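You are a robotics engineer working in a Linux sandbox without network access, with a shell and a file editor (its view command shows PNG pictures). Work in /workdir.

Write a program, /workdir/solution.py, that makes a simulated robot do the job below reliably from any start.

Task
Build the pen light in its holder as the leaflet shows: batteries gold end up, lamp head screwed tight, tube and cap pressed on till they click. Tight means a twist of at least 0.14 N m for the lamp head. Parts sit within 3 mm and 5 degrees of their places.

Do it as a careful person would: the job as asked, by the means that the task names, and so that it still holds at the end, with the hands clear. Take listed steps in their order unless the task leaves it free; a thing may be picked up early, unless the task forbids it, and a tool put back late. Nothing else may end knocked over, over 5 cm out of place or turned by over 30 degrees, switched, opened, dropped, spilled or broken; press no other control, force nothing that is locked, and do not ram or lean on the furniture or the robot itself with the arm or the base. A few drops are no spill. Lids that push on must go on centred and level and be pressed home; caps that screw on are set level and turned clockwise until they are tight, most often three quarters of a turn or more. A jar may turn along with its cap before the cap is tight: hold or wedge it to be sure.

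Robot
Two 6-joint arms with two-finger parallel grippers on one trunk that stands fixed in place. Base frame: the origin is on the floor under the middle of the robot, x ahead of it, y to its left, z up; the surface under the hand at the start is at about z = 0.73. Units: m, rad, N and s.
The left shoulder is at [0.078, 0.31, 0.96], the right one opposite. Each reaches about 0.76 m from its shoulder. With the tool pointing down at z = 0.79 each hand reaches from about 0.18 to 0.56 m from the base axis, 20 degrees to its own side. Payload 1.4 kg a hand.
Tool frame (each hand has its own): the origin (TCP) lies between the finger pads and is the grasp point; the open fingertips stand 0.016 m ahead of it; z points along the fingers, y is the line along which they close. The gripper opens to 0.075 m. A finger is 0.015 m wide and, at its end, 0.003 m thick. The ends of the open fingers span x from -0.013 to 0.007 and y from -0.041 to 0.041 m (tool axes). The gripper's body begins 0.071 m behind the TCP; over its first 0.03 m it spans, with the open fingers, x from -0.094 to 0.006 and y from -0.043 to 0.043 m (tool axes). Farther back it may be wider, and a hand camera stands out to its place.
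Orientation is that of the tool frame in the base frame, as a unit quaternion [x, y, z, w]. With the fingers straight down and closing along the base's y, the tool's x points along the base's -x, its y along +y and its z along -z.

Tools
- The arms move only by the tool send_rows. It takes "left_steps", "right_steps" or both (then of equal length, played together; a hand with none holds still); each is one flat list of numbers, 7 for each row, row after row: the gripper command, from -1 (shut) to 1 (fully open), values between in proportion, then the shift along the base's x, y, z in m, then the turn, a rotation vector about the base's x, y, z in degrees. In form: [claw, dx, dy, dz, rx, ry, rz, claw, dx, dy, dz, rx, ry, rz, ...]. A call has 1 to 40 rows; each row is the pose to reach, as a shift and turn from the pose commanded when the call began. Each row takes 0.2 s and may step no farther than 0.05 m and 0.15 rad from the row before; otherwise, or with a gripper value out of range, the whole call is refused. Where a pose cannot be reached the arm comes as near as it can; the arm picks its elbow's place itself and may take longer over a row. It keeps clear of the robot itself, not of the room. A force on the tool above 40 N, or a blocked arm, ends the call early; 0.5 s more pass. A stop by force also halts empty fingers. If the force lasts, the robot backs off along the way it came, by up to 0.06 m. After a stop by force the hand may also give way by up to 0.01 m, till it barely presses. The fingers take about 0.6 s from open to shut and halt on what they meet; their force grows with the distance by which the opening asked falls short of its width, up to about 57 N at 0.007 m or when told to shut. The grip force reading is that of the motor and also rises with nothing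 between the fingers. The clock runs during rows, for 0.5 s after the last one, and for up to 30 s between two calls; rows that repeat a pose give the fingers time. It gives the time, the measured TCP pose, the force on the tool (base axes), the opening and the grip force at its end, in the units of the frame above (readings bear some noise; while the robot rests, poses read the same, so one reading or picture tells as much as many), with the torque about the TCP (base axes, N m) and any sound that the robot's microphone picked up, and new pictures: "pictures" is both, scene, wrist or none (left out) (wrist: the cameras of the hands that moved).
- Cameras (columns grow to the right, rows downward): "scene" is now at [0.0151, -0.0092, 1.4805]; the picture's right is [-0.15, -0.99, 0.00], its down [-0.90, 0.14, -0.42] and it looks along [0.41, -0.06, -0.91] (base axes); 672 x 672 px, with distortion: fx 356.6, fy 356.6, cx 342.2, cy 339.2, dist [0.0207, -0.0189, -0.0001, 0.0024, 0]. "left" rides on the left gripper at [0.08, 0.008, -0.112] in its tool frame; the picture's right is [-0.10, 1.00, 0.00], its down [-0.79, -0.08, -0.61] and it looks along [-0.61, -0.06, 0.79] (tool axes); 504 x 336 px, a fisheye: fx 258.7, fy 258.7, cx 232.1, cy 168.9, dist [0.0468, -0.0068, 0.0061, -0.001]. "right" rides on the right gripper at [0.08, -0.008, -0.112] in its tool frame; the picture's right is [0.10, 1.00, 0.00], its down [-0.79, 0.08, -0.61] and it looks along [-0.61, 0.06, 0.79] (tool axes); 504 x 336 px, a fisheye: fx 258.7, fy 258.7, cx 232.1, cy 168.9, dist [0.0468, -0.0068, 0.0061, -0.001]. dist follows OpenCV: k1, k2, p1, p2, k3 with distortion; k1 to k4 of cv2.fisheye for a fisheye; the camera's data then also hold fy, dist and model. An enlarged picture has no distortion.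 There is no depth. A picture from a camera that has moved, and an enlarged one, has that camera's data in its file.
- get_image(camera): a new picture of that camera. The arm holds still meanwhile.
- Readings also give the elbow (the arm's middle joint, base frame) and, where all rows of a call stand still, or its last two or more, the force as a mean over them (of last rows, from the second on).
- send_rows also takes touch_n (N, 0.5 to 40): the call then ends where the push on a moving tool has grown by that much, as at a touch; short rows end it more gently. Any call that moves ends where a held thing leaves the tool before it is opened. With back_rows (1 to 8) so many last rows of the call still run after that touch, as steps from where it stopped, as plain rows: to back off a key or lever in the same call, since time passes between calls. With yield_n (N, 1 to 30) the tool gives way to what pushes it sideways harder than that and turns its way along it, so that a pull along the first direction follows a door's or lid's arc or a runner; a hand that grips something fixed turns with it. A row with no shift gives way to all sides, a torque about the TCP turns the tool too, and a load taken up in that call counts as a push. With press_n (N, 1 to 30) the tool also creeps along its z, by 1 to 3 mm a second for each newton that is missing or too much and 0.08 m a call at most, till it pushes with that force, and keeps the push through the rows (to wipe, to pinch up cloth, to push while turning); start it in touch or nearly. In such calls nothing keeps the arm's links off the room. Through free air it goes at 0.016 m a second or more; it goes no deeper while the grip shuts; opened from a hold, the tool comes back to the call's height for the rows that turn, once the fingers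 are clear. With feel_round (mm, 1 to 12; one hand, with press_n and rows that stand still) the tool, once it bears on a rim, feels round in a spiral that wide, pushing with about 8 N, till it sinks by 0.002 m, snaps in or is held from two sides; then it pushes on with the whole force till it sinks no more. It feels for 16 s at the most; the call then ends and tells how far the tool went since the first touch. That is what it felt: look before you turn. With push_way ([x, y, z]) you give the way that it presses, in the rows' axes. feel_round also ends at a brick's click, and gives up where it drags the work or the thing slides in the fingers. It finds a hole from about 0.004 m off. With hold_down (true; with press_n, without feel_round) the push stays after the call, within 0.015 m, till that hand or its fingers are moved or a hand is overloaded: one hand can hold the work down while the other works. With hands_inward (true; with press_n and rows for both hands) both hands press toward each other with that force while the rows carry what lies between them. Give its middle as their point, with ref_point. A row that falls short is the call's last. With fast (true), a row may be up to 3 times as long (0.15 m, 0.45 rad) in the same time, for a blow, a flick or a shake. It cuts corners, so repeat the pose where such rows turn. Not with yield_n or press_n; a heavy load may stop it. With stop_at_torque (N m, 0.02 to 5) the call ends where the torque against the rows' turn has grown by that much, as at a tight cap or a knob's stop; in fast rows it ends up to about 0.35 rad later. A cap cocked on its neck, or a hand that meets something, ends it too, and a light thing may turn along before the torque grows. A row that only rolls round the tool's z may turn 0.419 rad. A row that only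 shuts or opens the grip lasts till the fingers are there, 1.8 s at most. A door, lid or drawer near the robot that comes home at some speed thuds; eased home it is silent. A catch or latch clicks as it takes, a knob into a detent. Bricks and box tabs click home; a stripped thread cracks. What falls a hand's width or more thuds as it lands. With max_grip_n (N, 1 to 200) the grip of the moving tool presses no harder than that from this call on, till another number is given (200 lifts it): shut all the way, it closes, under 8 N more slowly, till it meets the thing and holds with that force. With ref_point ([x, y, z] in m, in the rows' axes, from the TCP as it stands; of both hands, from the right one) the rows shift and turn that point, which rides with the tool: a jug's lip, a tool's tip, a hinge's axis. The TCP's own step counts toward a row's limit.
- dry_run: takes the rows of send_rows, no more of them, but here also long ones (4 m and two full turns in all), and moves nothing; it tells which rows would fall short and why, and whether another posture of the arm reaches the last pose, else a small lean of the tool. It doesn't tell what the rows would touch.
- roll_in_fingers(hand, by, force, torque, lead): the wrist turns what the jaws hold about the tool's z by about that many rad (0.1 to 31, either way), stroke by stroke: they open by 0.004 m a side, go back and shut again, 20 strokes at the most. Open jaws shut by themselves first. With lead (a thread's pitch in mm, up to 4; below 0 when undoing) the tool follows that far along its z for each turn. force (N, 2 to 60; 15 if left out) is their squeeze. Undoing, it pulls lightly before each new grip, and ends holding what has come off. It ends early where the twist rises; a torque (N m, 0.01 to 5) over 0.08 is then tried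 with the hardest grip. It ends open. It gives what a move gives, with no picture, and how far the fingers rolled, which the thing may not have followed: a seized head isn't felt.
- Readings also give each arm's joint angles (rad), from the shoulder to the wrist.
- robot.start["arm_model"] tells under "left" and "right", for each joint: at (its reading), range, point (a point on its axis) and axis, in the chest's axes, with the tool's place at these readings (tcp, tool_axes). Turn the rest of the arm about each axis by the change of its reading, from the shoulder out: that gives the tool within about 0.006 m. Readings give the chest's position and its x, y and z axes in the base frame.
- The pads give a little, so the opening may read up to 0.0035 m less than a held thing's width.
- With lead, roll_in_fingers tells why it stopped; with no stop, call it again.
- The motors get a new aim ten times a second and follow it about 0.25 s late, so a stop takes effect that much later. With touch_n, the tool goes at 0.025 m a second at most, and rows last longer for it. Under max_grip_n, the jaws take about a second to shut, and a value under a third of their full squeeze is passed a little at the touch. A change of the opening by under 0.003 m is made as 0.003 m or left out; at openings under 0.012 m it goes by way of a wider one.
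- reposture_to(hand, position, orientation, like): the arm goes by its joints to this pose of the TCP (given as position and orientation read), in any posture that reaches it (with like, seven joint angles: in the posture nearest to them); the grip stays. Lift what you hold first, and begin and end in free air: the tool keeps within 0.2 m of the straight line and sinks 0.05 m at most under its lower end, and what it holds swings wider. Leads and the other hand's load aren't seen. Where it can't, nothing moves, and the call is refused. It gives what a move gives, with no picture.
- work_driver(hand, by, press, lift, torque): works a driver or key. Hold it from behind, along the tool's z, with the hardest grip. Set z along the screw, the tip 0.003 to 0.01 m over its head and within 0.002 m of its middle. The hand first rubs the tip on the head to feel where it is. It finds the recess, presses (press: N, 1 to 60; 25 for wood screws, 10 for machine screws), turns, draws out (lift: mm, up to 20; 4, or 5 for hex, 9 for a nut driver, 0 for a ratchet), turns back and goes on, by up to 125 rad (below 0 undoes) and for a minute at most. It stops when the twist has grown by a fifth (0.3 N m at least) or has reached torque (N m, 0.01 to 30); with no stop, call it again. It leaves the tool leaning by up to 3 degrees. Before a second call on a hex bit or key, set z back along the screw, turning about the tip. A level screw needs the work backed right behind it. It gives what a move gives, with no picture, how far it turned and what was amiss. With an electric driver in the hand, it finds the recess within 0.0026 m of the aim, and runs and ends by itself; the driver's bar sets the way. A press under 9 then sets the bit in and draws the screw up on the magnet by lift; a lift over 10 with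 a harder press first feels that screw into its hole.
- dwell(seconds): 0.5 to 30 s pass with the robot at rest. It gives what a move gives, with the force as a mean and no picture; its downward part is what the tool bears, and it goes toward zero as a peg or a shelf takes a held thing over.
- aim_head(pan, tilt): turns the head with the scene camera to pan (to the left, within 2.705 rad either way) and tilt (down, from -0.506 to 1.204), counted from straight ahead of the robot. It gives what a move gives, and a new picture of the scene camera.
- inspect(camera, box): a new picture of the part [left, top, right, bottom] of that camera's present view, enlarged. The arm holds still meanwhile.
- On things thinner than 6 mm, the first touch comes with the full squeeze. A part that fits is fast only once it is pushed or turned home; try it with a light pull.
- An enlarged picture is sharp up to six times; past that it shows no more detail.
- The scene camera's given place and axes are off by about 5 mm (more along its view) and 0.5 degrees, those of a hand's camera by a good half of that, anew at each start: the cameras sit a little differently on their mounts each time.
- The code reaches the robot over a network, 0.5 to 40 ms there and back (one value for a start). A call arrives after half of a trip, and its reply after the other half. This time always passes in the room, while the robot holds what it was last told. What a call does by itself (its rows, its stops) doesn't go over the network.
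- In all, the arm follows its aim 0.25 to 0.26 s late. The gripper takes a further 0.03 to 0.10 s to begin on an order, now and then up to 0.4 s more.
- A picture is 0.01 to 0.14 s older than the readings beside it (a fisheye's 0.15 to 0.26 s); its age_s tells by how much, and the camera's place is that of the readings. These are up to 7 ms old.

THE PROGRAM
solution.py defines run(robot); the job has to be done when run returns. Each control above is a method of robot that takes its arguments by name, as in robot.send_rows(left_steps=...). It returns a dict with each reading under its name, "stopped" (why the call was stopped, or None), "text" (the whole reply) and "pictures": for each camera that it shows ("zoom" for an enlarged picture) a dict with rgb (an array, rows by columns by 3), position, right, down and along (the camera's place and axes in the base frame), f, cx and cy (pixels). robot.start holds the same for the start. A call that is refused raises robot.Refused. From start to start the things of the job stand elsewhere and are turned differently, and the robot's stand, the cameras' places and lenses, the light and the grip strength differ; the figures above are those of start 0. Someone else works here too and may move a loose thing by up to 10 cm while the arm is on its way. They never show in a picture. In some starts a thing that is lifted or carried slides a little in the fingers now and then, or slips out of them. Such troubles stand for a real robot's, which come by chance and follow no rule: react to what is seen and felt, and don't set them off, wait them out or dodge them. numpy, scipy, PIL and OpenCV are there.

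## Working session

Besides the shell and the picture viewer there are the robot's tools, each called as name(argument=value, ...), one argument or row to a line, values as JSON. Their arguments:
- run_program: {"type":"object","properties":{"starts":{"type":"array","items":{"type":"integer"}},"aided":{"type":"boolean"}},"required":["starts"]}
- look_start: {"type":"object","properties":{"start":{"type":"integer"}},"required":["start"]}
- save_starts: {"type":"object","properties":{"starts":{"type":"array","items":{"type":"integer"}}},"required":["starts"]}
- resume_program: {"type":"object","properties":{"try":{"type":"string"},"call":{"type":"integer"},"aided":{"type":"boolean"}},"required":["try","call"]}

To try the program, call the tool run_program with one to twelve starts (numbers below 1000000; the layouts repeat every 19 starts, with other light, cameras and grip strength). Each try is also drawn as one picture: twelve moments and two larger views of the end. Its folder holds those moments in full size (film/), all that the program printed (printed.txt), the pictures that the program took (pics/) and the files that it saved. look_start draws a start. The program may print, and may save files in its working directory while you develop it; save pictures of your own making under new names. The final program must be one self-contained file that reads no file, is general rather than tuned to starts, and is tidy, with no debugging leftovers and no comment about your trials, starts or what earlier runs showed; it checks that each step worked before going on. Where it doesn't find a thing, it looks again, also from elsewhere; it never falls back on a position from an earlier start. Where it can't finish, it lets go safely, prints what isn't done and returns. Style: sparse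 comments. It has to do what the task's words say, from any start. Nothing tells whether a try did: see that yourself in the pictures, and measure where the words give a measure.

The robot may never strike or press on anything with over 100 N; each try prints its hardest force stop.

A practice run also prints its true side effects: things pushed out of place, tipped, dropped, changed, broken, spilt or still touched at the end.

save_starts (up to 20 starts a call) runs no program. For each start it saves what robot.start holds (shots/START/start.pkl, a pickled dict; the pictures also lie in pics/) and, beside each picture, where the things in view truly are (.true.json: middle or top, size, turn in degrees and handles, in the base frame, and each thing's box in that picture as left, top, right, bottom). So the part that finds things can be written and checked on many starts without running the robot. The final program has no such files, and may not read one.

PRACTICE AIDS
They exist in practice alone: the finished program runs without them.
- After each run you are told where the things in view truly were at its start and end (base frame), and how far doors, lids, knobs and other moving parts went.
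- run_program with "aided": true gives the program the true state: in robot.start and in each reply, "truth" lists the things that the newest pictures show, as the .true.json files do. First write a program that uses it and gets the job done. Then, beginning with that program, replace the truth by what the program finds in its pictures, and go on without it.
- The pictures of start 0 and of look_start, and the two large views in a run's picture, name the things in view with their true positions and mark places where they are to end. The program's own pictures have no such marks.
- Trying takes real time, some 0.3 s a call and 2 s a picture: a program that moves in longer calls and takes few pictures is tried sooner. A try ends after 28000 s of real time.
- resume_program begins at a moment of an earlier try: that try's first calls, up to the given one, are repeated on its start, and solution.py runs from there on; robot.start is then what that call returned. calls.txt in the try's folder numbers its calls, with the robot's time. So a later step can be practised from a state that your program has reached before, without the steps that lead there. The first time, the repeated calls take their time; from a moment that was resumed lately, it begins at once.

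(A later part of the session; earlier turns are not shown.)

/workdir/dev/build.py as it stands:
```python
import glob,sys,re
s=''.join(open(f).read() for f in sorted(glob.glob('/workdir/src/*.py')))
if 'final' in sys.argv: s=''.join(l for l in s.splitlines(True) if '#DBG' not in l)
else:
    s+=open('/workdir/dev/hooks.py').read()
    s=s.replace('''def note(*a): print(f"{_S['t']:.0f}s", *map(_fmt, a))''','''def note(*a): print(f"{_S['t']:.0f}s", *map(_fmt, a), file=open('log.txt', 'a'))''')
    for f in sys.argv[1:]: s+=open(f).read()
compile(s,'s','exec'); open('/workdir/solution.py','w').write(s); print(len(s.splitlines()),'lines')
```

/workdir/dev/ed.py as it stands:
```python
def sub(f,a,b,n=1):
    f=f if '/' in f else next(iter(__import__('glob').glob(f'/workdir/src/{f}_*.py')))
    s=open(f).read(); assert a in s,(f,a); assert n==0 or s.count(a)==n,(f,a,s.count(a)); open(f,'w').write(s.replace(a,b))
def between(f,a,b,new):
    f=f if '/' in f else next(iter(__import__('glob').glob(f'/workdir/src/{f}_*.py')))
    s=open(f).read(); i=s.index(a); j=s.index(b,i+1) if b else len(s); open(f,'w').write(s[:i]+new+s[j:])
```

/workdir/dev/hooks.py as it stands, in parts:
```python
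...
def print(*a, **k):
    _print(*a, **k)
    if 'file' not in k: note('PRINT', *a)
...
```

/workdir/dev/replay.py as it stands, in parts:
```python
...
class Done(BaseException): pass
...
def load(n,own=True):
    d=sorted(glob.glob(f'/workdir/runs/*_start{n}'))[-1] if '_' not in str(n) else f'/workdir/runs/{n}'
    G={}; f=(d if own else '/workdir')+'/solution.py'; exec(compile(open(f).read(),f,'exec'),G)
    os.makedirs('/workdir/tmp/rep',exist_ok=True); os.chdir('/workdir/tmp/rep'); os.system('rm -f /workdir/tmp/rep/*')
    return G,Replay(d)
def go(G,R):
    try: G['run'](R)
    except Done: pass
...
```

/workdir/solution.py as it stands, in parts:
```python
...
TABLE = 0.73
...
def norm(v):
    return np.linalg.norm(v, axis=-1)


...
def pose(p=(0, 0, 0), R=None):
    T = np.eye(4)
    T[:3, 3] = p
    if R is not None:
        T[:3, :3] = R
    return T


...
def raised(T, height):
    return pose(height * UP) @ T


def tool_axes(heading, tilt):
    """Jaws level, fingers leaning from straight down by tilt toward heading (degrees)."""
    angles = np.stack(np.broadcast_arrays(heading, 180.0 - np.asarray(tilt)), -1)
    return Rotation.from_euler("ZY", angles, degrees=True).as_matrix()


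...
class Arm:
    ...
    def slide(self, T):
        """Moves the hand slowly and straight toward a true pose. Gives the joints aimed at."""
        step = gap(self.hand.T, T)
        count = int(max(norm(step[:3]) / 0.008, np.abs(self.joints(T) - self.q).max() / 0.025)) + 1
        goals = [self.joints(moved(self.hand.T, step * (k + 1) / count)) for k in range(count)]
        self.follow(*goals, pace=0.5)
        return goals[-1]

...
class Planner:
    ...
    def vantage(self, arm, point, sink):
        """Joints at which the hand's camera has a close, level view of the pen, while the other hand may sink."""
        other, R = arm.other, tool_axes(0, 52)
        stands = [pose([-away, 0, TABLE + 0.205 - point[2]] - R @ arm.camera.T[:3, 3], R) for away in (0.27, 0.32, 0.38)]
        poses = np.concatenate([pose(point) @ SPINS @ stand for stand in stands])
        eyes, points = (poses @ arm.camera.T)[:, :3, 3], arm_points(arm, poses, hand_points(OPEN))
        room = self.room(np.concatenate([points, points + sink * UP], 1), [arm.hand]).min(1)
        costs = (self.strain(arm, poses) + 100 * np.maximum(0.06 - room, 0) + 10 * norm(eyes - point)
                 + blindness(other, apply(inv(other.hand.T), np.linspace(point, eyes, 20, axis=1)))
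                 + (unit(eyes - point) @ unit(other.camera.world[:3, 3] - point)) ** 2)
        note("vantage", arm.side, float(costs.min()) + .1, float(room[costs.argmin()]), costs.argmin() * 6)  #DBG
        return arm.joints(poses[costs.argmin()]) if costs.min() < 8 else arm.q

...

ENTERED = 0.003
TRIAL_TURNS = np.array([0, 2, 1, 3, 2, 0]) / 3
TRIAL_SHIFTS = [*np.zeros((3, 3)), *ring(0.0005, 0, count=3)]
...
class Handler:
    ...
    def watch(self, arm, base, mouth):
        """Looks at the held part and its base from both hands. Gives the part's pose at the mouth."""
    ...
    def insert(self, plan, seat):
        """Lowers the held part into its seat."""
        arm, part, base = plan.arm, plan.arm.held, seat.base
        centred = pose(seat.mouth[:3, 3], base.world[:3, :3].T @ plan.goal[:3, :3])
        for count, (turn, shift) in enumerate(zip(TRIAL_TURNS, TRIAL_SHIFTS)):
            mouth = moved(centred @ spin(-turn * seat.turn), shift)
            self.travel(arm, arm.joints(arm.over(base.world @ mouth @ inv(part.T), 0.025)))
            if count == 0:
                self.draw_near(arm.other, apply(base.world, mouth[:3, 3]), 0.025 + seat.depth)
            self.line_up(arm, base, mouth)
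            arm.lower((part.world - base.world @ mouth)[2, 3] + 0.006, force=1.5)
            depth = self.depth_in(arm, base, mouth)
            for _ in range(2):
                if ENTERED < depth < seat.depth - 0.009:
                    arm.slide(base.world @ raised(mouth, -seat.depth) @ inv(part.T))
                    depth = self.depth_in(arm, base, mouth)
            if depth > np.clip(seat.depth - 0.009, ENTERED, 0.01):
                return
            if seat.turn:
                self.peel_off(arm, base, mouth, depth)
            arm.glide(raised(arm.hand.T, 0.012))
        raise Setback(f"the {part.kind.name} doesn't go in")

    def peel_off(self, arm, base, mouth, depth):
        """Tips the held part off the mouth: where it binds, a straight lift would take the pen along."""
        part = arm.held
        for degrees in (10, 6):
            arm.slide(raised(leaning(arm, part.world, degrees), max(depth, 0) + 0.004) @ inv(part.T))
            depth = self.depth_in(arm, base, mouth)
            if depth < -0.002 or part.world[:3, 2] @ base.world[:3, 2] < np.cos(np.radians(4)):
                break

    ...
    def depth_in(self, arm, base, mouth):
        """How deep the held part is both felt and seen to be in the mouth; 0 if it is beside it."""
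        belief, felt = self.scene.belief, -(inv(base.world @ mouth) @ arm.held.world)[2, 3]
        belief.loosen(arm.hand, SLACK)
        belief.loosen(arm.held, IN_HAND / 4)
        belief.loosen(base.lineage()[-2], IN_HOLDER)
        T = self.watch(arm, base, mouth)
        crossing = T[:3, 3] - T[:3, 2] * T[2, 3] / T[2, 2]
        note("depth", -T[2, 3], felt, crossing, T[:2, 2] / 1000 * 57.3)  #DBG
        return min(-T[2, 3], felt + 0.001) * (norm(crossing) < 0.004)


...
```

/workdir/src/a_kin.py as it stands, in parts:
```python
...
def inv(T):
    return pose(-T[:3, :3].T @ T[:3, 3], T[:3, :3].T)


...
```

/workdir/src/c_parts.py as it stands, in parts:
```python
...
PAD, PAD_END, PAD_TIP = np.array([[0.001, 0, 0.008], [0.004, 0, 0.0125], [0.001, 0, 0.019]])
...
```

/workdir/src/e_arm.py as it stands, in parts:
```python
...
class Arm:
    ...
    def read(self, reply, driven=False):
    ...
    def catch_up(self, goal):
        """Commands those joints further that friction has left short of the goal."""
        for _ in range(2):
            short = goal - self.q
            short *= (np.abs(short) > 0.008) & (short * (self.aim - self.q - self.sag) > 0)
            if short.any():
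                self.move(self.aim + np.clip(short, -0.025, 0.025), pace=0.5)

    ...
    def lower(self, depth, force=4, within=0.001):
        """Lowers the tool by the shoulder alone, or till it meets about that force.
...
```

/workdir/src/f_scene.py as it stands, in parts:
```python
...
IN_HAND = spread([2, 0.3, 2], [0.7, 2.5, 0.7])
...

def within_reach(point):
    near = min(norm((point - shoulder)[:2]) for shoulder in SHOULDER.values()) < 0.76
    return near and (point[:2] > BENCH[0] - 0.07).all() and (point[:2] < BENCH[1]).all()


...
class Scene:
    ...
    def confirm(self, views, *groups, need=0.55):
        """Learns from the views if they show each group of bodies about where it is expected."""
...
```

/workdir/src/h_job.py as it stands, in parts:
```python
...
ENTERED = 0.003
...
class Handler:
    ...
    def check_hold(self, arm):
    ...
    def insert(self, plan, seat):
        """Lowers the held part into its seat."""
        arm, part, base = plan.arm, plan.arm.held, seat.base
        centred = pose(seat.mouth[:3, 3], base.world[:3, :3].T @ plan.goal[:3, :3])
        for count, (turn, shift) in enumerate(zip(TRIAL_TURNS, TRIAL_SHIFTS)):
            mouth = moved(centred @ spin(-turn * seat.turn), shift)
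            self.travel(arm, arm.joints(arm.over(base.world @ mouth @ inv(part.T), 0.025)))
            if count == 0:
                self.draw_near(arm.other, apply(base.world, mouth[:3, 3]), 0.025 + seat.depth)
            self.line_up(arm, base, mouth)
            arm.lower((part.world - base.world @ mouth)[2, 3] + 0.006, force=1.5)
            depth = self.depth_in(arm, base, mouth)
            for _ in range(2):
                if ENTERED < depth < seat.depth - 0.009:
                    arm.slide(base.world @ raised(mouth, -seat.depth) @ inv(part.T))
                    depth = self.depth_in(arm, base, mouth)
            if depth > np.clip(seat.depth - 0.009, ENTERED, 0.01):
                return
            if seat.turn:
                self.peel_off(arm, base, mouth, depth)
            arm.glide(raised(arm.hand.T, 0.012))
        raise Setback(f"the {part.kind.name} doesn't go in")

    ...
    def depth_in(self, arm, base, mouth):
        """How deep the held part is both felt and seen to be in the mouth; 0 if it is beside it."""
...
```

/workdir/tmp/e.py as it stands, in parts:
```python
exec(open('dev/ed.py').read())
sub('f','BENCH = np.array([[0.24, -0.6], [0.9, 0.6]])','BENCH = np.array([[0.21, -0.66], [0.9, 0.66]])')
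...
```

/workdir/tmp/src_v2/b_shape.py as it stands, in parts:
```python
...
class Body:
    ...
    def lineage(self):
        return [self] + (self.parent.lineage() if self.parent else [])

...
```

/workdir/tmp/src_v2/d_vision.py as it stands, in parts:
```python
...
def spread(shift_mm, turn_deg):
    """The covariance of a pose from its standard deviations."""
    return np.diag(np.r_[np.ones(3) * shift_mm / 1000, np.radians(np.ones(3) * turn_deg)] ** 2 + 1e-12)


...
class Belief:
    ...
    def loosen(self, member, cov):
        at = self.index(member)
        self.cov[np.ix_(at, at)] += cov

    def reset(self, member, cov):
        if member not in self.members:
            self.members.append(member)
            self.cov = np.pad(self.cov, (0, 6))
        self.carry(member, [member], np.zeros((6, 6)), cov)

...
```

```bash
cd /workdir && dev/t 42 1100 1220 | cut -c1-250 | tail -12; W=330 dev/m2 42:97 42:98 42:100
```

```text
1103s v93 r iner 0.90/169 [0.5 -0.3 0.8] | in hand [1.6 -0.3 -0.5 0.1 0.7 -0.2]
1110s vantage left 2.81 64.0 318
1116s v94 rl iner 0.92/167 0.89/36 0.53/113 0.78/303 [3.2 -0.8 -0.3] * | [1.6 -2.2] 29.6 1.20 | [-0.3 -1.0] 9.0 0.40 | [1.7 0.9] 7.6 0.40 | [3.0 1.5] 6.9 0.50
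1134s v95 rl iner 0.92/167 0.88/102 0.72/135 0.76/308 [-1.3 0.7 -0.4] * | [0.0 1.2] 8.4 0.60 | [-0.3 0.5] 8.8 0.60 | [-0.3 0.5] 8.8 0.60 | [0.2 -0.3] 8.8 0.50
1148s v96 rl iner 0.90/167 0.88/100 0.69/134 0.77/307 [-0.3 0.3 0.1] * | [0.0 -0.1] 8.8 0.60
1157s v97 rl iner 0.90/166 0.88/131 0.75/147 0.76/308 [1.3 2.0 -0.9] * | depth 3.9 4.6 [0.3 -0.3 0.0] [-0.2 0.6]
1162s v98 rl iner 0.57/181 0.84/128 0.13/111 0.76/282 [3.5 -0.1 -0.5] * REJECTED
1162s v99 r iner 0.56/165 0.75/130 [4.7 0.9 1.3] * | depth 22.3 24.1 [24.1 -0.1 0.0] [-10.3 0.9]
1168s v100 rl iner 0.55/175 0.59/116 0.13/109 0.70/284 [0.9 5.2 -1.1] * REJECTED
1168s v101 r iner 0.57/174 0.67/118 [-1.3 2.8 0.2] * | depth 12.5 14.8 [28.5 -1.2 0.0] [-24.8 1.2] | PRINT Looking again: a pose is out of reach.
1193s v102 r iner 0.78/171 [-11.7 3.5 -2.5] * | [-2.1 2.5] 7.8 0.60 | try pink liner [409.6 -404.3 780.0] 0:-0.13/0.50 1:0.87/0.85
1218s v103 s iner 0.93/196 [-2.0 1.3 -0.2] | found pink liner [408.0 -403.1 780.0] 0 1 | PLAN pink liner right 1.1 44 [535, -52, 875] -
```

View /workdir/tmp/a.png

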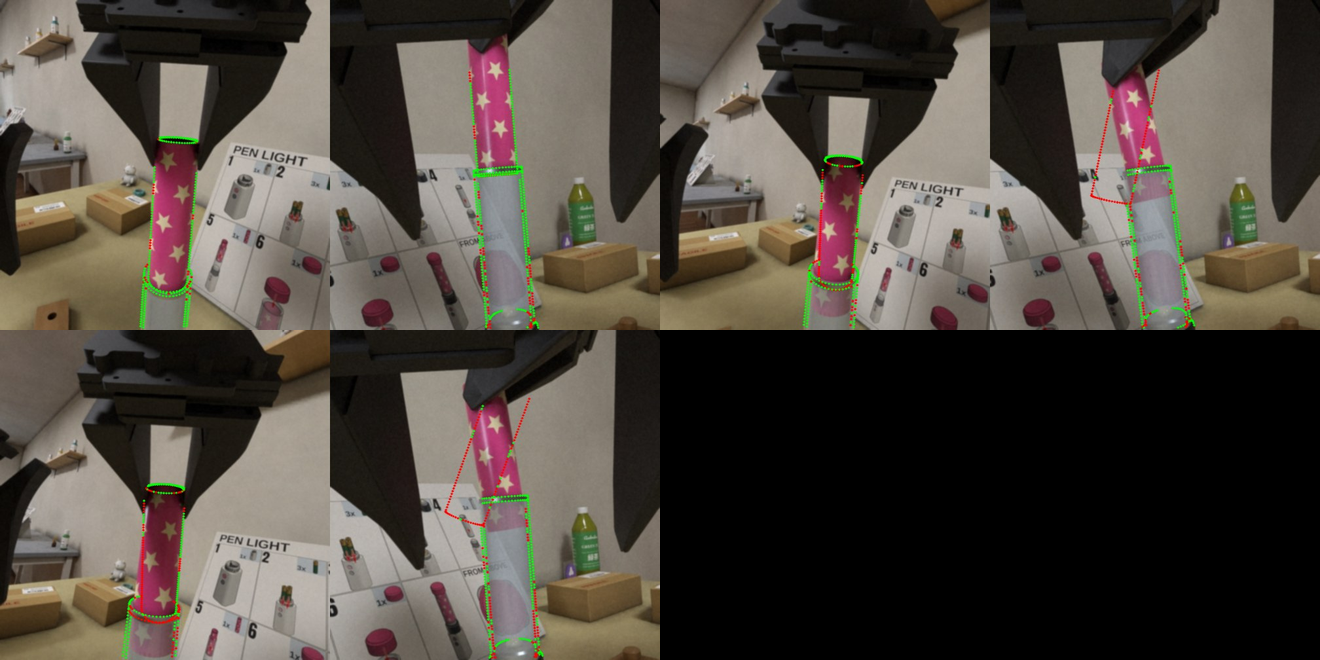

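```bash
cd /workdir && sed -n '1,254p' src/d_vision.py; grep -n "IN_HAND" src/*.py | cut -c1-150
```

```text
# ---------------------------------------------------------------- fitting shapes to pictures

def spread(shift_mm, turn_deg):
    """The covariance of a pose from its standard deviations."""
    return np.diag(np.r_[np.ones(3) * shift_mm / 1000, np.radians(np.ones(3) * turn_deg)] ** 2 + 1e-12)


class View:
    """An enlarged, undistorted picture and the camera frame that it was taken from."""

    def __init__(self, picture, camera, gain):
        self.camera, self.f = camera, picture["f"]
        self.centre = np.array([picture["cx"], picture["cy"]])
        self.rgb = cv2.GaussianBlur((picture["rgb"] * gain).astype(np.float32), (0, 0), 0.9)
        self.size = len(self.rgb)
        self.responses = {}
        self.slopes = None

    def project(self, points):
        local = apply(inv(self.camera.world), points)
        return self.centre + self.f * local[..., :2] / np.maximum(local[..., 2:], 1e-3)

    def on_level(self, pixels, z):
        T = self.camera.world
        flat = (np.asarray(pixels, float) - self.centre) / self.f
        ray = flat @ T[:3, :2].T + T[:3, 2]
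        return T[:3, 3] + ray * (z - T[2, 3]) / ray[..., 2:]

    def draw(self, bodies):
        """Marks 1 where the bodies should show their tint, and 2 on the rest of them."""
        pieces = [(apply(body.world, piece), tinted) for body in bodies
                  for piece, tinted in zip(body.shape.pieces, body.shape.tinted)]
        marks, eye = np.zeros((self.size, self.size), np.uint8), self.camera.world[:3, 3]
        for points, tinted in sorted(pieces, key=lambda piece: -norm(piece[0].mean(0) - eye)):
            pixels = np.round(16 * np.clip(self.project(points), -1e3, 2e3)).astype(np.int32)
            cv2.fillConvexPoly(marks, cv2.convexHull(pixels), 1 if tinted else 2, shift=4)
        return marks

    def sample(self, image, pixels):
        return cv2.remap(image, pixels.astype(np.float32), None, cv2.INTER_LINEAR,
                         borderMode=cv2.BORDER_REPLICATE)

    def response(self, cue, sector):
        """At half size: how well each place shows an edge with this cue and inward direction."""
        if self.slopes is None:
            small = self.rgb[::2, ::2]
            level = cv2.blur(small.mean(2), (7, 7))[..., None] + 30
            self.slopes = [cv2.Sobel(small, -1, 1 - i, i) / 8 / level for i in (0, 1)]
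        if (cue, sector) not in self.responses:
            cos, sin = float(np.cos(sector * np.pi / 12)), float(np.sin(sector * np.pi / 12))
            gx, gy = self.slopes
            across, along = gx * cos + gy * sin, gy * cos - gx * sin
            strength = across @ CUES[cue] - 1.5 * np.abs(along @ CUES[cue])
            strength = np.maximum(strength + LENIENCY[cue] * (norm(across) - 1.5 * norm(along)) - 0.005, 0)
            strength = cv2.dilate(strength / (strength + 0.02), np.ones((2, 2)))
            self.responses[cue, sector] = cv2.blur(strength, (2, 2), anchor=(0, 0))
        return self.responses[cue, sector]


class Outline:
    """The edges of a body that one view should show."""

    def __init__(self, view, body, others, border=3):
        self.view, self.body = view, body
        eye, T = view.camera.world[:3, 3], body.world
        local, tangent, inward, cue = body.shape.outline(apply(inv(T), eye))
        points = apply(T, local)
        pixels = view.project(points)
        keep = ((pixels > border) & (pixels < view.size - 1 - border)).all(1)
        keep &= ~body.shape.hides(apply(inv(T), eye), local, -0.0005)
        self.facing = keep.sum()
        for other in others:
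            if other is not body and keep.any():
                back = inv(other.world)
                keep[keep] = ~other.shape.hides(apply(back, eye), apply(back, points[keep]), 0.0008)
        self.local, self.pixels, self.cue = local[keep], pixels[keep], cue[keep]
        ahead, inside = (view.project(apply(T, self.local + 1e-4 * way[keep])) - self.pixels
                         for way in (tangent, inward))
        self.normal = unit(ahead)[:, ::-1] * [1, -1]
        self.normal *= np.sign((self.normal * inside).sum(1))[:, None]

    def __len__(self):
        return len(self.cue)

    def offsets(self, reach):
        """For each point, how many pixels inward its edge is seen, and how clearly (0 to 1)."""
        steps = np.arange(-int(2 * reach) - 3, int(2 * reach) + 4)
        line = self.pixels[:, None] + steps[:, None] * self.normal[:, None]
        beside = (self.normal[:, ::-1] * [1.5, -1.5])[:, None]
        colour = sum(self.view.sample(self.view.rgb, line + k * beside) for k in (-1, 0, 1)) / 3
        slope = (colour[:, 2:] - colour[:, :-2]) / 2 / (colour.mean((1, 2), keepdims=True) + 30)
        edge = (slope * CUES[self.cue, None]).sum(2) + LENIENCY[self.cue, None] * norm(slope)
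        before, here, after = edge[:, :-2], edge[:, 1:-1], edge[:, 2:]
        place = steps[2:-2] + 0.5 * (after - before) / np.maximum(2 * here - before - after, 1e-6)
        clear = np.maximum(here - 0.006, 0) * ((here > before) & (here >= after))
        clear = clear / (clear + 0.015)
        best = np.arange(len(self)), (clear * np.exp(-0.5 * (place / reach) ** 2)).argmax(1)
        return np.clip(place[best], -50, 50), clear[best]

    def support(self, within=1.5):
        """The share of the outline that the picture confirms."""
        if len(self) < 8:
            return 0.0
        offset, clear = self.offsets(within)
        return float(((np.abs(offset) < within) & (clear > 0.15)).mean())

    def rows(self, directions, free):
        """How each point moves along its direction in the picture as the free bodies move."""
        camera = self.view.camera
        points = apply(self.body.world, self.local)
        local = apply(inv(camera.world), points)
        pull = np.c_[directions, -(directions * local[:, :2]).sum(1) / local[:, 2]] * self.view.f / local[:, 2:]
        pull = pull @ camera.world[:3, :3].T
        blocks = []
        for body in free:
            sign = (body in self.body.lineage()) - (body in camera.lineage())
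            axes = body.parent.world[:3, :3] if body.parent else np.eye(3)
            blocks += [sign * pull @ axes, sign * np.cross(points - body.world[:3, 3], pull) @ axes]
        return np.hstack(blocks)

    def flow(self, free):
        return np.stack([self.rows(np.tile(axis, (len(self), 1)), free) for axis in np.eye(2)], 1)


class Fit:
    """Moves the free bodies, within their covariances, till outlines lie on the edges in the views."""

    def __init__(self, free, covariance, occluders):
        self.free, self.occluders = free, occluders
        self.start = [body.T for body in free]
        self.prior = self.information = np.linalg.inv(covariance)
        self.pins = []

    def away(self):
        return np.concatenate([gap(T, body.T) for T, body in zip(self.start, self.free)])

    def undo(self):
        for T, body in zip(self.start, self.free):
            body.T = T

    def step(self, rows, errors, weights):
        rows, errors, weights = np.concatenate(rows), np.concatenate(errors), np.concatenate(weights)
        self.information = self.prior + rows.T @ (rows * weights[:, None])
        self.shift(np.linalg.solve(self.information, rows.T @ (weights * errors) - self.prior @ self.away()))

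    def shift(self, change):
        for body, part in zip(self.free, change.reshape(-1, 6)):
            body.nudge(part)

    def search(self, view, bodies):
        """Tries the warps and shifts of the outlines that the uncertainty allows, and pins them at the best."""
        lines = [line for line in (Outline(view, body, self.occluders) for body in bodies) if len(line)]
        if sum(map(len, lines)) < 12:
            return
        pixels, normal, cue = (np.concatenate([getattr(line, key) for line in lines])
                               for key in ("pixels", "normal", "cue"))
        flow = np.concatenate([line.flow(self.free) for line in lines])
        flow = flow @ np.linalg.cholesky(np.linalg.inv(self.information))
        drift = flow.mean(0)
        _, sizes, modes = np.linalg.svd(np.einsum("na,nak->nk", normal, flow - drift), full_matrices=False)
        sizes, modes = sizes[:4] / np.sqrt(len(cue)) + 1e-9, modes[:4]
        for pitch in 2.5 * 1.2 ** np.arange(20):
            ticks = [np.arange(-int(2.8 * size / pitch), int(2.8 * size / pitch) + 1) * pitch / size for size in sizes]
            if np.prod([len(t) for t in ticks]) < 700:
                break
        grid = np.stack(np.meshgrid(*ticks), -1).reshape(-1, len(ticks))
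        used = modes[[len(t) > 1 for t in ticks]]
        scatter = drift @ drift.T - drift @ used.T @ used @ drift.T + 9 * np.eye(2)
        half = np.minimum(1.8 * np.sqrt(np.diag(scatter)), 110).astype(int)
        shifts = 2.0 * np.stack(np.meshgrid(*(np.arange(-h, h + 1) for h in half)), -1)
        unlikely = 0.004 * ((shifts @ np.linalg.inv(scatter)) * shifts).sum(-1)
        pick = np.linspace(0, len(cue) - 1, min(len(cue), 150)).astype(int)
        sectors = np.round(np.arctan2(normal[pick, 1], normal[pick, 0]) * 12 / np.pi).astype(int) % 24
        maps = [view.response(c, s) for c, s in zip(cue[pick], sectors)]
        (high, wide), size, best = unlikely.shape, len(maps[0]), (-np.inf,)
        for amounts in grid[norm(grid) < 3.3]:
            warp = flow @ (amounts @ modes)
            corners = np.round((pixels + warp)[pick] / 2).astype(int) - half
            total = np.zeros(unlikely.shape, np.float32)
            for (x, y), response in zip(corners.tolist(), maps):
                x0, y0, x1, y1 = max(x, 0), max(y, 0), min(x + wide, size), min(y + high, size)
                if x1 > x0 and y1 > y0:
                    total[y0 - y:y1 - y, x0 - x:x1 - x] += response[y0:y1, x0:x1]
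            total = total / len(pick) - unlikely - 0.004 * amounts @ amounts
            if total.max() > best[0]:
                best = total.max(), pixels + warp + shifts.reshape(-1, 2)[total.argmax()]
        self.pins += zip(lines, np.split(best[1], np.cumsum([len(line) for line in lines])))
        for _ in range(3):
            rows = [line.flow(self.free).reshape(2 * len(line), -1) for line, _ in self.pins]
            errors = [(goal - line.view.project(apply(line.body.world, line.local))).ravel()
                      for line, goal in self.pins]
            self.step(rows, errors, [np.full(len(e), 0.003) for e in errors])

    def refine(self, views, bodies):
        for reach in (6, 5, 4, 3, 2.5, 2, 1.5, 1.5):
            rows, errors, weights = [], [], []
            for line in (Outline(view, body, self.occluders) for view in views for body in bodies):
                if len(line):
                    offset, clear = line.offsets(reach)
                    rows.append(line.rows(line.normal, self.free))
                    errors.append(offset)
                    weights.append(0.5 * clear / (1 + (offset / reach) ** 2) ** 2 / reach)
            if rows:
                self.step(rows, errors, weights)


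class Belief:
    """The joint covariance of all that is estimated, six numbers for each member."""

    def __init__(self):
        self.members, self.cov = [], np.zeros((0, 0))

    def index(self, *members):
        return np.concatenate([6 * self.members.index(member) + np.arange(6) for member in members])

    def block(self, *members):
        at = self.index(*members)
        return self.cov[np.ix_(at, at)]

    def loosen(self, member, cov):
        at = self.index(member)
        self.cov[np.ix_(at, at)] += cov

    def reset(self, member, cov):
        if member not in self.members:
            self.members.append(member)
            self.cov = np.pad(self.cov, (0, 6))
        self.carry(member, [member], np.zeros((6, 6)), cov)

    def drop(self, member):
        others = [other for other in self.members if other is not member]
        self.cov, self.members = self.block(*others), others

    def carry(self, member, sources, weights, noise):
        """The member's error becomes a weighted sum of the sources' errors, plus noise."""
        to, of = self.index(member), self.index(*sources)
        self.cov[to] = weights @ self.cov[of]
        self.cov[:, to] = self.cov[:, of] @ weights.T
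        self.loosen(member, noise)

    def fit(self, bodies, occluders):
        involved = [link for body in bodies for link in body.lineage()]
        free = [member for member in self.members if member in involved]
        return Fit(free, self.block(*free), occluders)

    def absorb(self, fit):
        gain = self.cov[:, self.index(*fit.free)] @ fit.prior
        for member, step in zip(self.members, (gain @ fit.away()).reshape(-1, 6)):
            if member not in fit.free:
                member.nudge(step)
        self.cov = self.cov - gain @ (self.block(*fit.free) - np.linalg.inv(fit.information)) @ gain.T
        self.cov = (self.cov + self.cov.T) / 2
src/f_scene.py:9:IN_HAND = spread([2, 0.3, 2], [0.7, 2.5, 0.7])
src/f_scene.py:154:        shaky += [(arm.held, IN_HAND / 50) for arm in self.arms if arm.held in links]
src/h_job.py:120:        scene.belief.reset(part, IN_HAND)
src/h_job.py:129:            scene.belief.loosen(part, doubt * IN_HAND)
src/h_job.py:254:        self.scene.belief.loosen(part, IN_HAND / 4)
src/h_job.py:265:        belief.loosen(arm.held, IN_HAND / 4)
```

```bash
cd /workdir && python3 - <<'EOF'
exec(open('dev/ed.py').read())
sub('f','''IN_HAND = spread([2, 0.3, 2], [0.7, 2.5, 0.7])
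''','')
sub('f','''def within_reach(point):''','''def slippage(part):
    """The covariance of a held part's pose: it slides between the pads and pivots about them."""
    lever = np.eye(6)
    lever[:3, 3:] = np.cross(np.eye(3), part.T[:3, 3] - PAD).T
    return lever @ spread([2.2, 0.3, 2.2], [0.7, 2.5, 0.7]) @ lever.T


def within_reach(point):''')
sub('f','IN_HAND / 50','slippage(arm.held) / 50')
sub('h','reset(part, IN_HAND)','reset(part, slippage(part))')
sub('h','doubt * IN_HAND','doubt * slippage(part)')
sub('h','loosen(part, IN_HAND / 4)','loosen(part, slippage(part) / 4)')
sub('h','loosen(arm.held, IN_HAND / 4)','loosen(arm.held, slippage(arm.held) / 4)')
sub('h','''        for _ in range(2):
            if any(scene.confirm(some, [part], base.lineage()[:2]) for some in (views, views[:1], views[1:])):
                return inv(base.world @ mouth) @ part.world
            self.check_hold(arm)
''','''        for doubt, some in [(0, views), (20, views), (0, views[:1]), (0, views[1:])]:
            scene.belief.loosen(part, doubt * slippage(part))
            if scene.confirm(some, [part], base.lineage()[:2]):
                return inv(base.world @ mouth) @ part.world
''')
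EOF
python3 dev/build.py; cat dev/replay.py; grep -h "REJECTED" runs/0[567]*/log.txt | awk '{print $3}' | sort | uniq -c
```

```text
1935 lines
# replay.py RUN : G = the run's program, R = a robot that repeats its replies
import os,sys
exec(open('/workdir/dev/off.py').read().split("if __name__")[0])
class Done(BaseException): pass
class Replay:
    class Refused(Exception): pass
    def __init__(s,d,stop=10**9):
        s.d=d; f=open(d+'/replies.pkl','rb'); s.start=pickle.load(f); s.L=[]; s.i=0; s.stop=stop; s.z=sorted(glob.glob(d+'/pics/*zoom.png'),key=lambda f:int(os.path.basename(f).split('_')[0])); s.k=0
        try:
            while 1: s.L.append(pickle.load(f))
        except EOFError: pass
    def __getattr__(s,name):
        def call(**k):
            if s.i>=min(len(s.L),s.stop) or s.L[s.i][0]!=name: raise Done()
            r=s.L[s.i][2]; s.i+=1
            for c,p in r['pictures'].items():
                if c=='zoom': p['rgb']=load_pic(s.z[s.k])['rgb']; s.k+=1
                else: p['rgb']=load_pic(sorted(glob.glob(s.d+f'/pics/*{c}.png'))[1])['rgb']
            return r
        return call
def load(n,own=True):
    d=sorted(glob.glob(f'/workdir/runs/*_start{n}'))[-1] if '_' not in str(n) else f'/workdir/runs/{n}'
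    G={}; f=(d if own else '/workdir')+'/solution.py'; exec(compile(open(f).read(),f,'exec'),G)
    os.makedirs('/workdir/tmp/rep',exist_ok=True); os.chdir('/workdir/tmp/rep'); os.system('rm -f /workdir/tmp/rep/*')
    return G,Replay(d)
def go(G,R):
    try: G['run'](R)
    except Done: pass
I=lambda q: ' '.join(f'{v:4.0f}' for v in np.array(q)*1e3)
     98 l
     91 r
      2 rl
    120 s
```

```bash
cd /workdir && cat > tmp/w.py <<'EOF'
exec(open('/workdir/dev/replay.py').read())
N,_=load('072_start42',False); G,R=load('072_start42')
old=G['Handler'].depth_in
def d(h,arm,base,mouth):
    if G['_S']['n']>=97:
        h.__class__=N['Handler']; h.scene.__class__=N['Scene']; N['note']=lambda *a: print(*map(N['_fmt'],a))
        h.depth_in(arm,base,mouth); raise Done()
    return old(h,arm,base,mouth)
G['Handler'].depth_in=d; go(G,R)
EOF
time python3 tmp/w.py 2>&1 | tail -5; dev/t 36 1060 1330 | cut -c1-200 | grep -B1 depth | grep -v '^--'
```

```text
   v1 rl iner 0.59/170 0.88/126 0.17/110 0.52/284 [6.4 3.7 -0.4] * REJECTED
   v2 rl iner 0.69/119 0.87/123 0.56/117 0.50/280 [5.2 1.6 0.3] * 
depth 22.3mm 24.1mm [7.5 0.6 0.0] [6.4 0.1]
1106s v88 rl cap 1.00/53 0.86/210 0.96/104 0.93/169 [0.3 -0.2 0.0] | [0.0 -0.4] 4.5 0.40
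1117s v89 rl cap 0.98/54 0.82/160 0.78/104 0.88/135 [0.9 0.6 1.4] * | depth 2.2 0.8 [1.0 0.4 0.0] [-1.2 0.5]
1139s v92 rl cap 1.00/53 0.85/216 0.97/103 0.93/169 [-0.1 0.3 -0.0] | [-0.3 0.3] 6.3 0.30
1150s v93 rl cap 1.00/53 0.83/174 0.64/104 0.94/145 [0.9 0.2 -1.1] * | depth 0.0 1.1 [0.3 -0.4 0.0] [-2.7 -0.6]
1178s v96 rl cap 0.98/54 0.86/220 0.97/104 0.96/169 [0.5 -0.0 0.1] | [0.3 -0.3] 7.4 0.60
1186s v97 rl cap 0.92/53 0.86/174 0.67/104 0.94/145 [0.1 0.6 -0.4] * | depth 0.1 0.6 [0.0 0.4 0.0] [-2.6 0.1]
1217s v100 rl cap 1.00/54 0.86/218 0.98/104 0.89/169 [0.1 0.6 -0.0] | [-0.3 0.2] 6.3 1.30
1228s v101 rl cap 1.00/54 0.87/176 0.62/104 0.85/145 [0.0 0.1 -1.0] * | depth 0.1 1.1 [0.5 -0.3 0.0] [0.6 0.1]
1272s v105 rl cap 1.00/55 0.83/236 0.94/103 0.92/169 [-0.2 0.1 -0.1] | [-0.5 -0.3] 14.4 0.20
1279s v106 rl cap 1.00/55 0.81/172 0.68/103 0.92/146 [0.2 0.1 -0.8] * | depth 0.3 1.1 [0.2 0.1 0.0] [-1.1 -0.3]
1313s v109 rl cap 1.00/55 0.83/242 0.97/103 0.87/169 [0.4 0.3 0.3] * | [0.3 0.0] 11.5 0.90
1319s v110 rl cap 1.00/54 0.83/158 0.72/104 0.81/127 [0.1 0.1 1.2] * | depth 2.6 1.4 [-0.4 0.0 0.0] [-0.5 1.3] | PRINT Looking again: the end cap doesn't go in.
real	1m6.146s
user	1m30.194s
sys	0m0.428s
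```

```bash
cd /workdir && python3 - <<'EOF'
exec(open('dev/ed.py').read())
sub('h','''            arm.lower((part.world - base.world @ mouth)[2, 3] + 0.006, force=1.5)
            depth = self.depth_in(arm, base, mouth)
''','''            for _ in range(2):
                arm.lower((part.world - base.world @ mouth)[2, 3] + 0.006, force=1.5)
                depth = self.depth_in(arm, base, mouth)
                if not ENTERED / 3 < depth < ENTERED:
                    break
''')
EOF
python3 dev/build.py; python3 -c "
from PIL import Image
im=Image.open('/workdir/tmp/rep/v002.jpg'); im.resize((1000,500)).save('/workdir/tmp/a.png')"
```

```text
1938 lines
```

View /workdir/tmp/a.png

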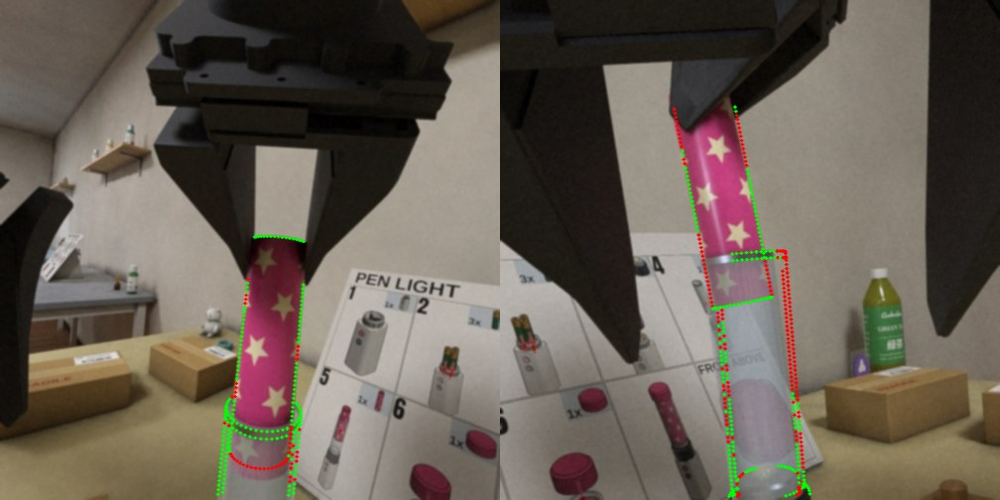

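```bash
cd /workdir && python3 - <<'EOF'
exec(open('dev/ed.py').read())
between('h','''            for _ in range(2):
                arm.lower((part.world - base''','''            if depth > np.clip(seat.depth''','''            depth = self.feed(arm, base, mouth, seat.depth)
''')
sub('h','''    def peel_off(self''','''    def feed(self, arm, base, mouth, wanted):
        """Lowers the held part lightly into the mouth, and then stage by stage. Gives the depth reached."""
        part = arm.held
        for _ in range(2):
            arm.lower((part.world - base.world @ mouth)[2, 3] + 0.006, force=1.5)
            before, depth = 0, self.depth_in(arm, base, mouth)
            if not ENTERED / 3 < depth < ENTERED:
                break
        while before + ENTERED < depth < wanted - SHORTFALL:
            arm.slide(base.world @ raised(mouth, -min(depth + 0.022, wanted)) @ inv(part.T))
            before, depth = depth, self.depth_in(arm, base, mouth)
        return depth

    def peel_off(self''')
sub('h','np.clip(seat.depth - 0.009, ENTERED, 0.01)','np.clip(seat.depth - SHORTFALL, ENTERED, 0.01)')
sub('h','ENTERED = 0.003\n','ENTERED, SHORTFALL = 0.003, 0.009\n')
sub('h','(norm(crossing) < 0.004)','(norm(crossing) < 0.003 - 0.3 * T[2, 3])')
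EOF
python3 dev/build.py final; awk 'length>120' solution.py | wc -l; grep -n "DBG\|note(\|truth" solution.py; python3 -m pyflakes solution.py 2>&1 | head; python3 - <<'EOF'
import ast,re,collections
src=open('/workdir/solution.py').read(); t=ast.parse(src)
names=[n.name for n in ast.walk(t) if isinstance(n,(ast.FunctionDef,ast.ClassDef))]
names+=[x.id for n in t.body if isinstance(n,ast.Assign) for x in ast.walk(n.targets[0]) if isinstance(x,ast.Name)]
names+=[n.attr for n in ast.walk(t) if isinstance(n,ast.Attribute) and isinstance(n.ctx,ast.Store)]
print([n for n in set(names) if len(re.findall(r'\b'+n+r'\b',src))<2])
loads={n.attr for n in ast.walk(t) if isinstance(n,ast.Attribute) and isinstance(n.ctx,ast.Load)}
print({n.attr for n in ast.walk(t) if isinstance(n,ast.Attribute) and isinstance(n.ctx,ast.Store)}-loads)
EOF
head -12 solution.py; cat dev/build.py
```

```text
1843 lines
1
python3.13: No module named pyflakes
['facing', '__len__', 'run']
{'facing'}
from collections import namedtuple
from contextlib import contextmanager, suppress
from functools import lru_cache

import cv2
import numpy as np
from scipy import ndimage
from scipy.spatial import ConvexHull
from scipy.spatial.transform import Rotation

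UP = np.array([0.0, 0.0, 1.0])
TABLE = 0.73
import glob,sys,re
s=''.join(open(f).read() for f in sorted(glob.glob('/workdir/src/*.py')))
if 'final' in sys.argv: s=''.join(l for l in s.splitlines(True) if '#DBG' not in l)
else:
    s+=open('/workdir/dev/hooks.py').read()
    s=s.replace('''def note(*a): print(f"{_S['t']:.0f}s", *map(_fmt, a))''','''def note(*a): print(f"{_S['t']:.0f}s", *map(_fmt, a), file=open('log.txt', 'a'))''')
    for f in sys.argv[1:]: s+=open(f).read()
compile(s,'s','exec'); open('/workdir/solution.py','w').write(s); print(len(s.splitlines()),'lines')
```

```bash
cd /workdir && python3 - <<'EOF'
exec(open('dev/ed.py').read())
sub('h','(norm(crossing) < 0.003 - 0.3 * T[2, 3])','(norm(crossing) < max(0.004, -0.4 * T[2, 3]))')
sub('d','        self.facing = keep.sum()\n','')
sub('a','from collections import namedtuple','''"""Builds the pen light in its holder: batteries, lamp head, tube, liner, cap.

Parts are found by fitting their outlines to pictures, and each fit also refines the calibration of the arms
and cameras. One hand sets a part in while both hands' cameras watch. Each step is checked, and done again
from a fresh look if it went wrong.
"""

from collections import namedtuple''')
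EOF
python3 dev/build.py final; awk 'length>120' solution.py; python3 - <<'EOF'
exec(open('/workdir/dev/ed.py').read())
sub('g','''        other, R = arm.other, tool_axes(0, 52)
        stands = [pose([-away, 0, TABLE + 0.205 - point[2]] - R''','''        other, R, rise = arm.other, tool_axes(0, 52), TABLE + 0.205 - point[2]
        stands = [pose([-away, 0, rise] - R''')
EOF
python3 dev/build.py
```

```text
1849 lines
        stands = [pose([-away, 0, TABLE + 0.205 - point[2]] - R @ arm.camera.T[:3, 3], R) for away in (0.27, 0.32, 0.38)]
1949 lines
```

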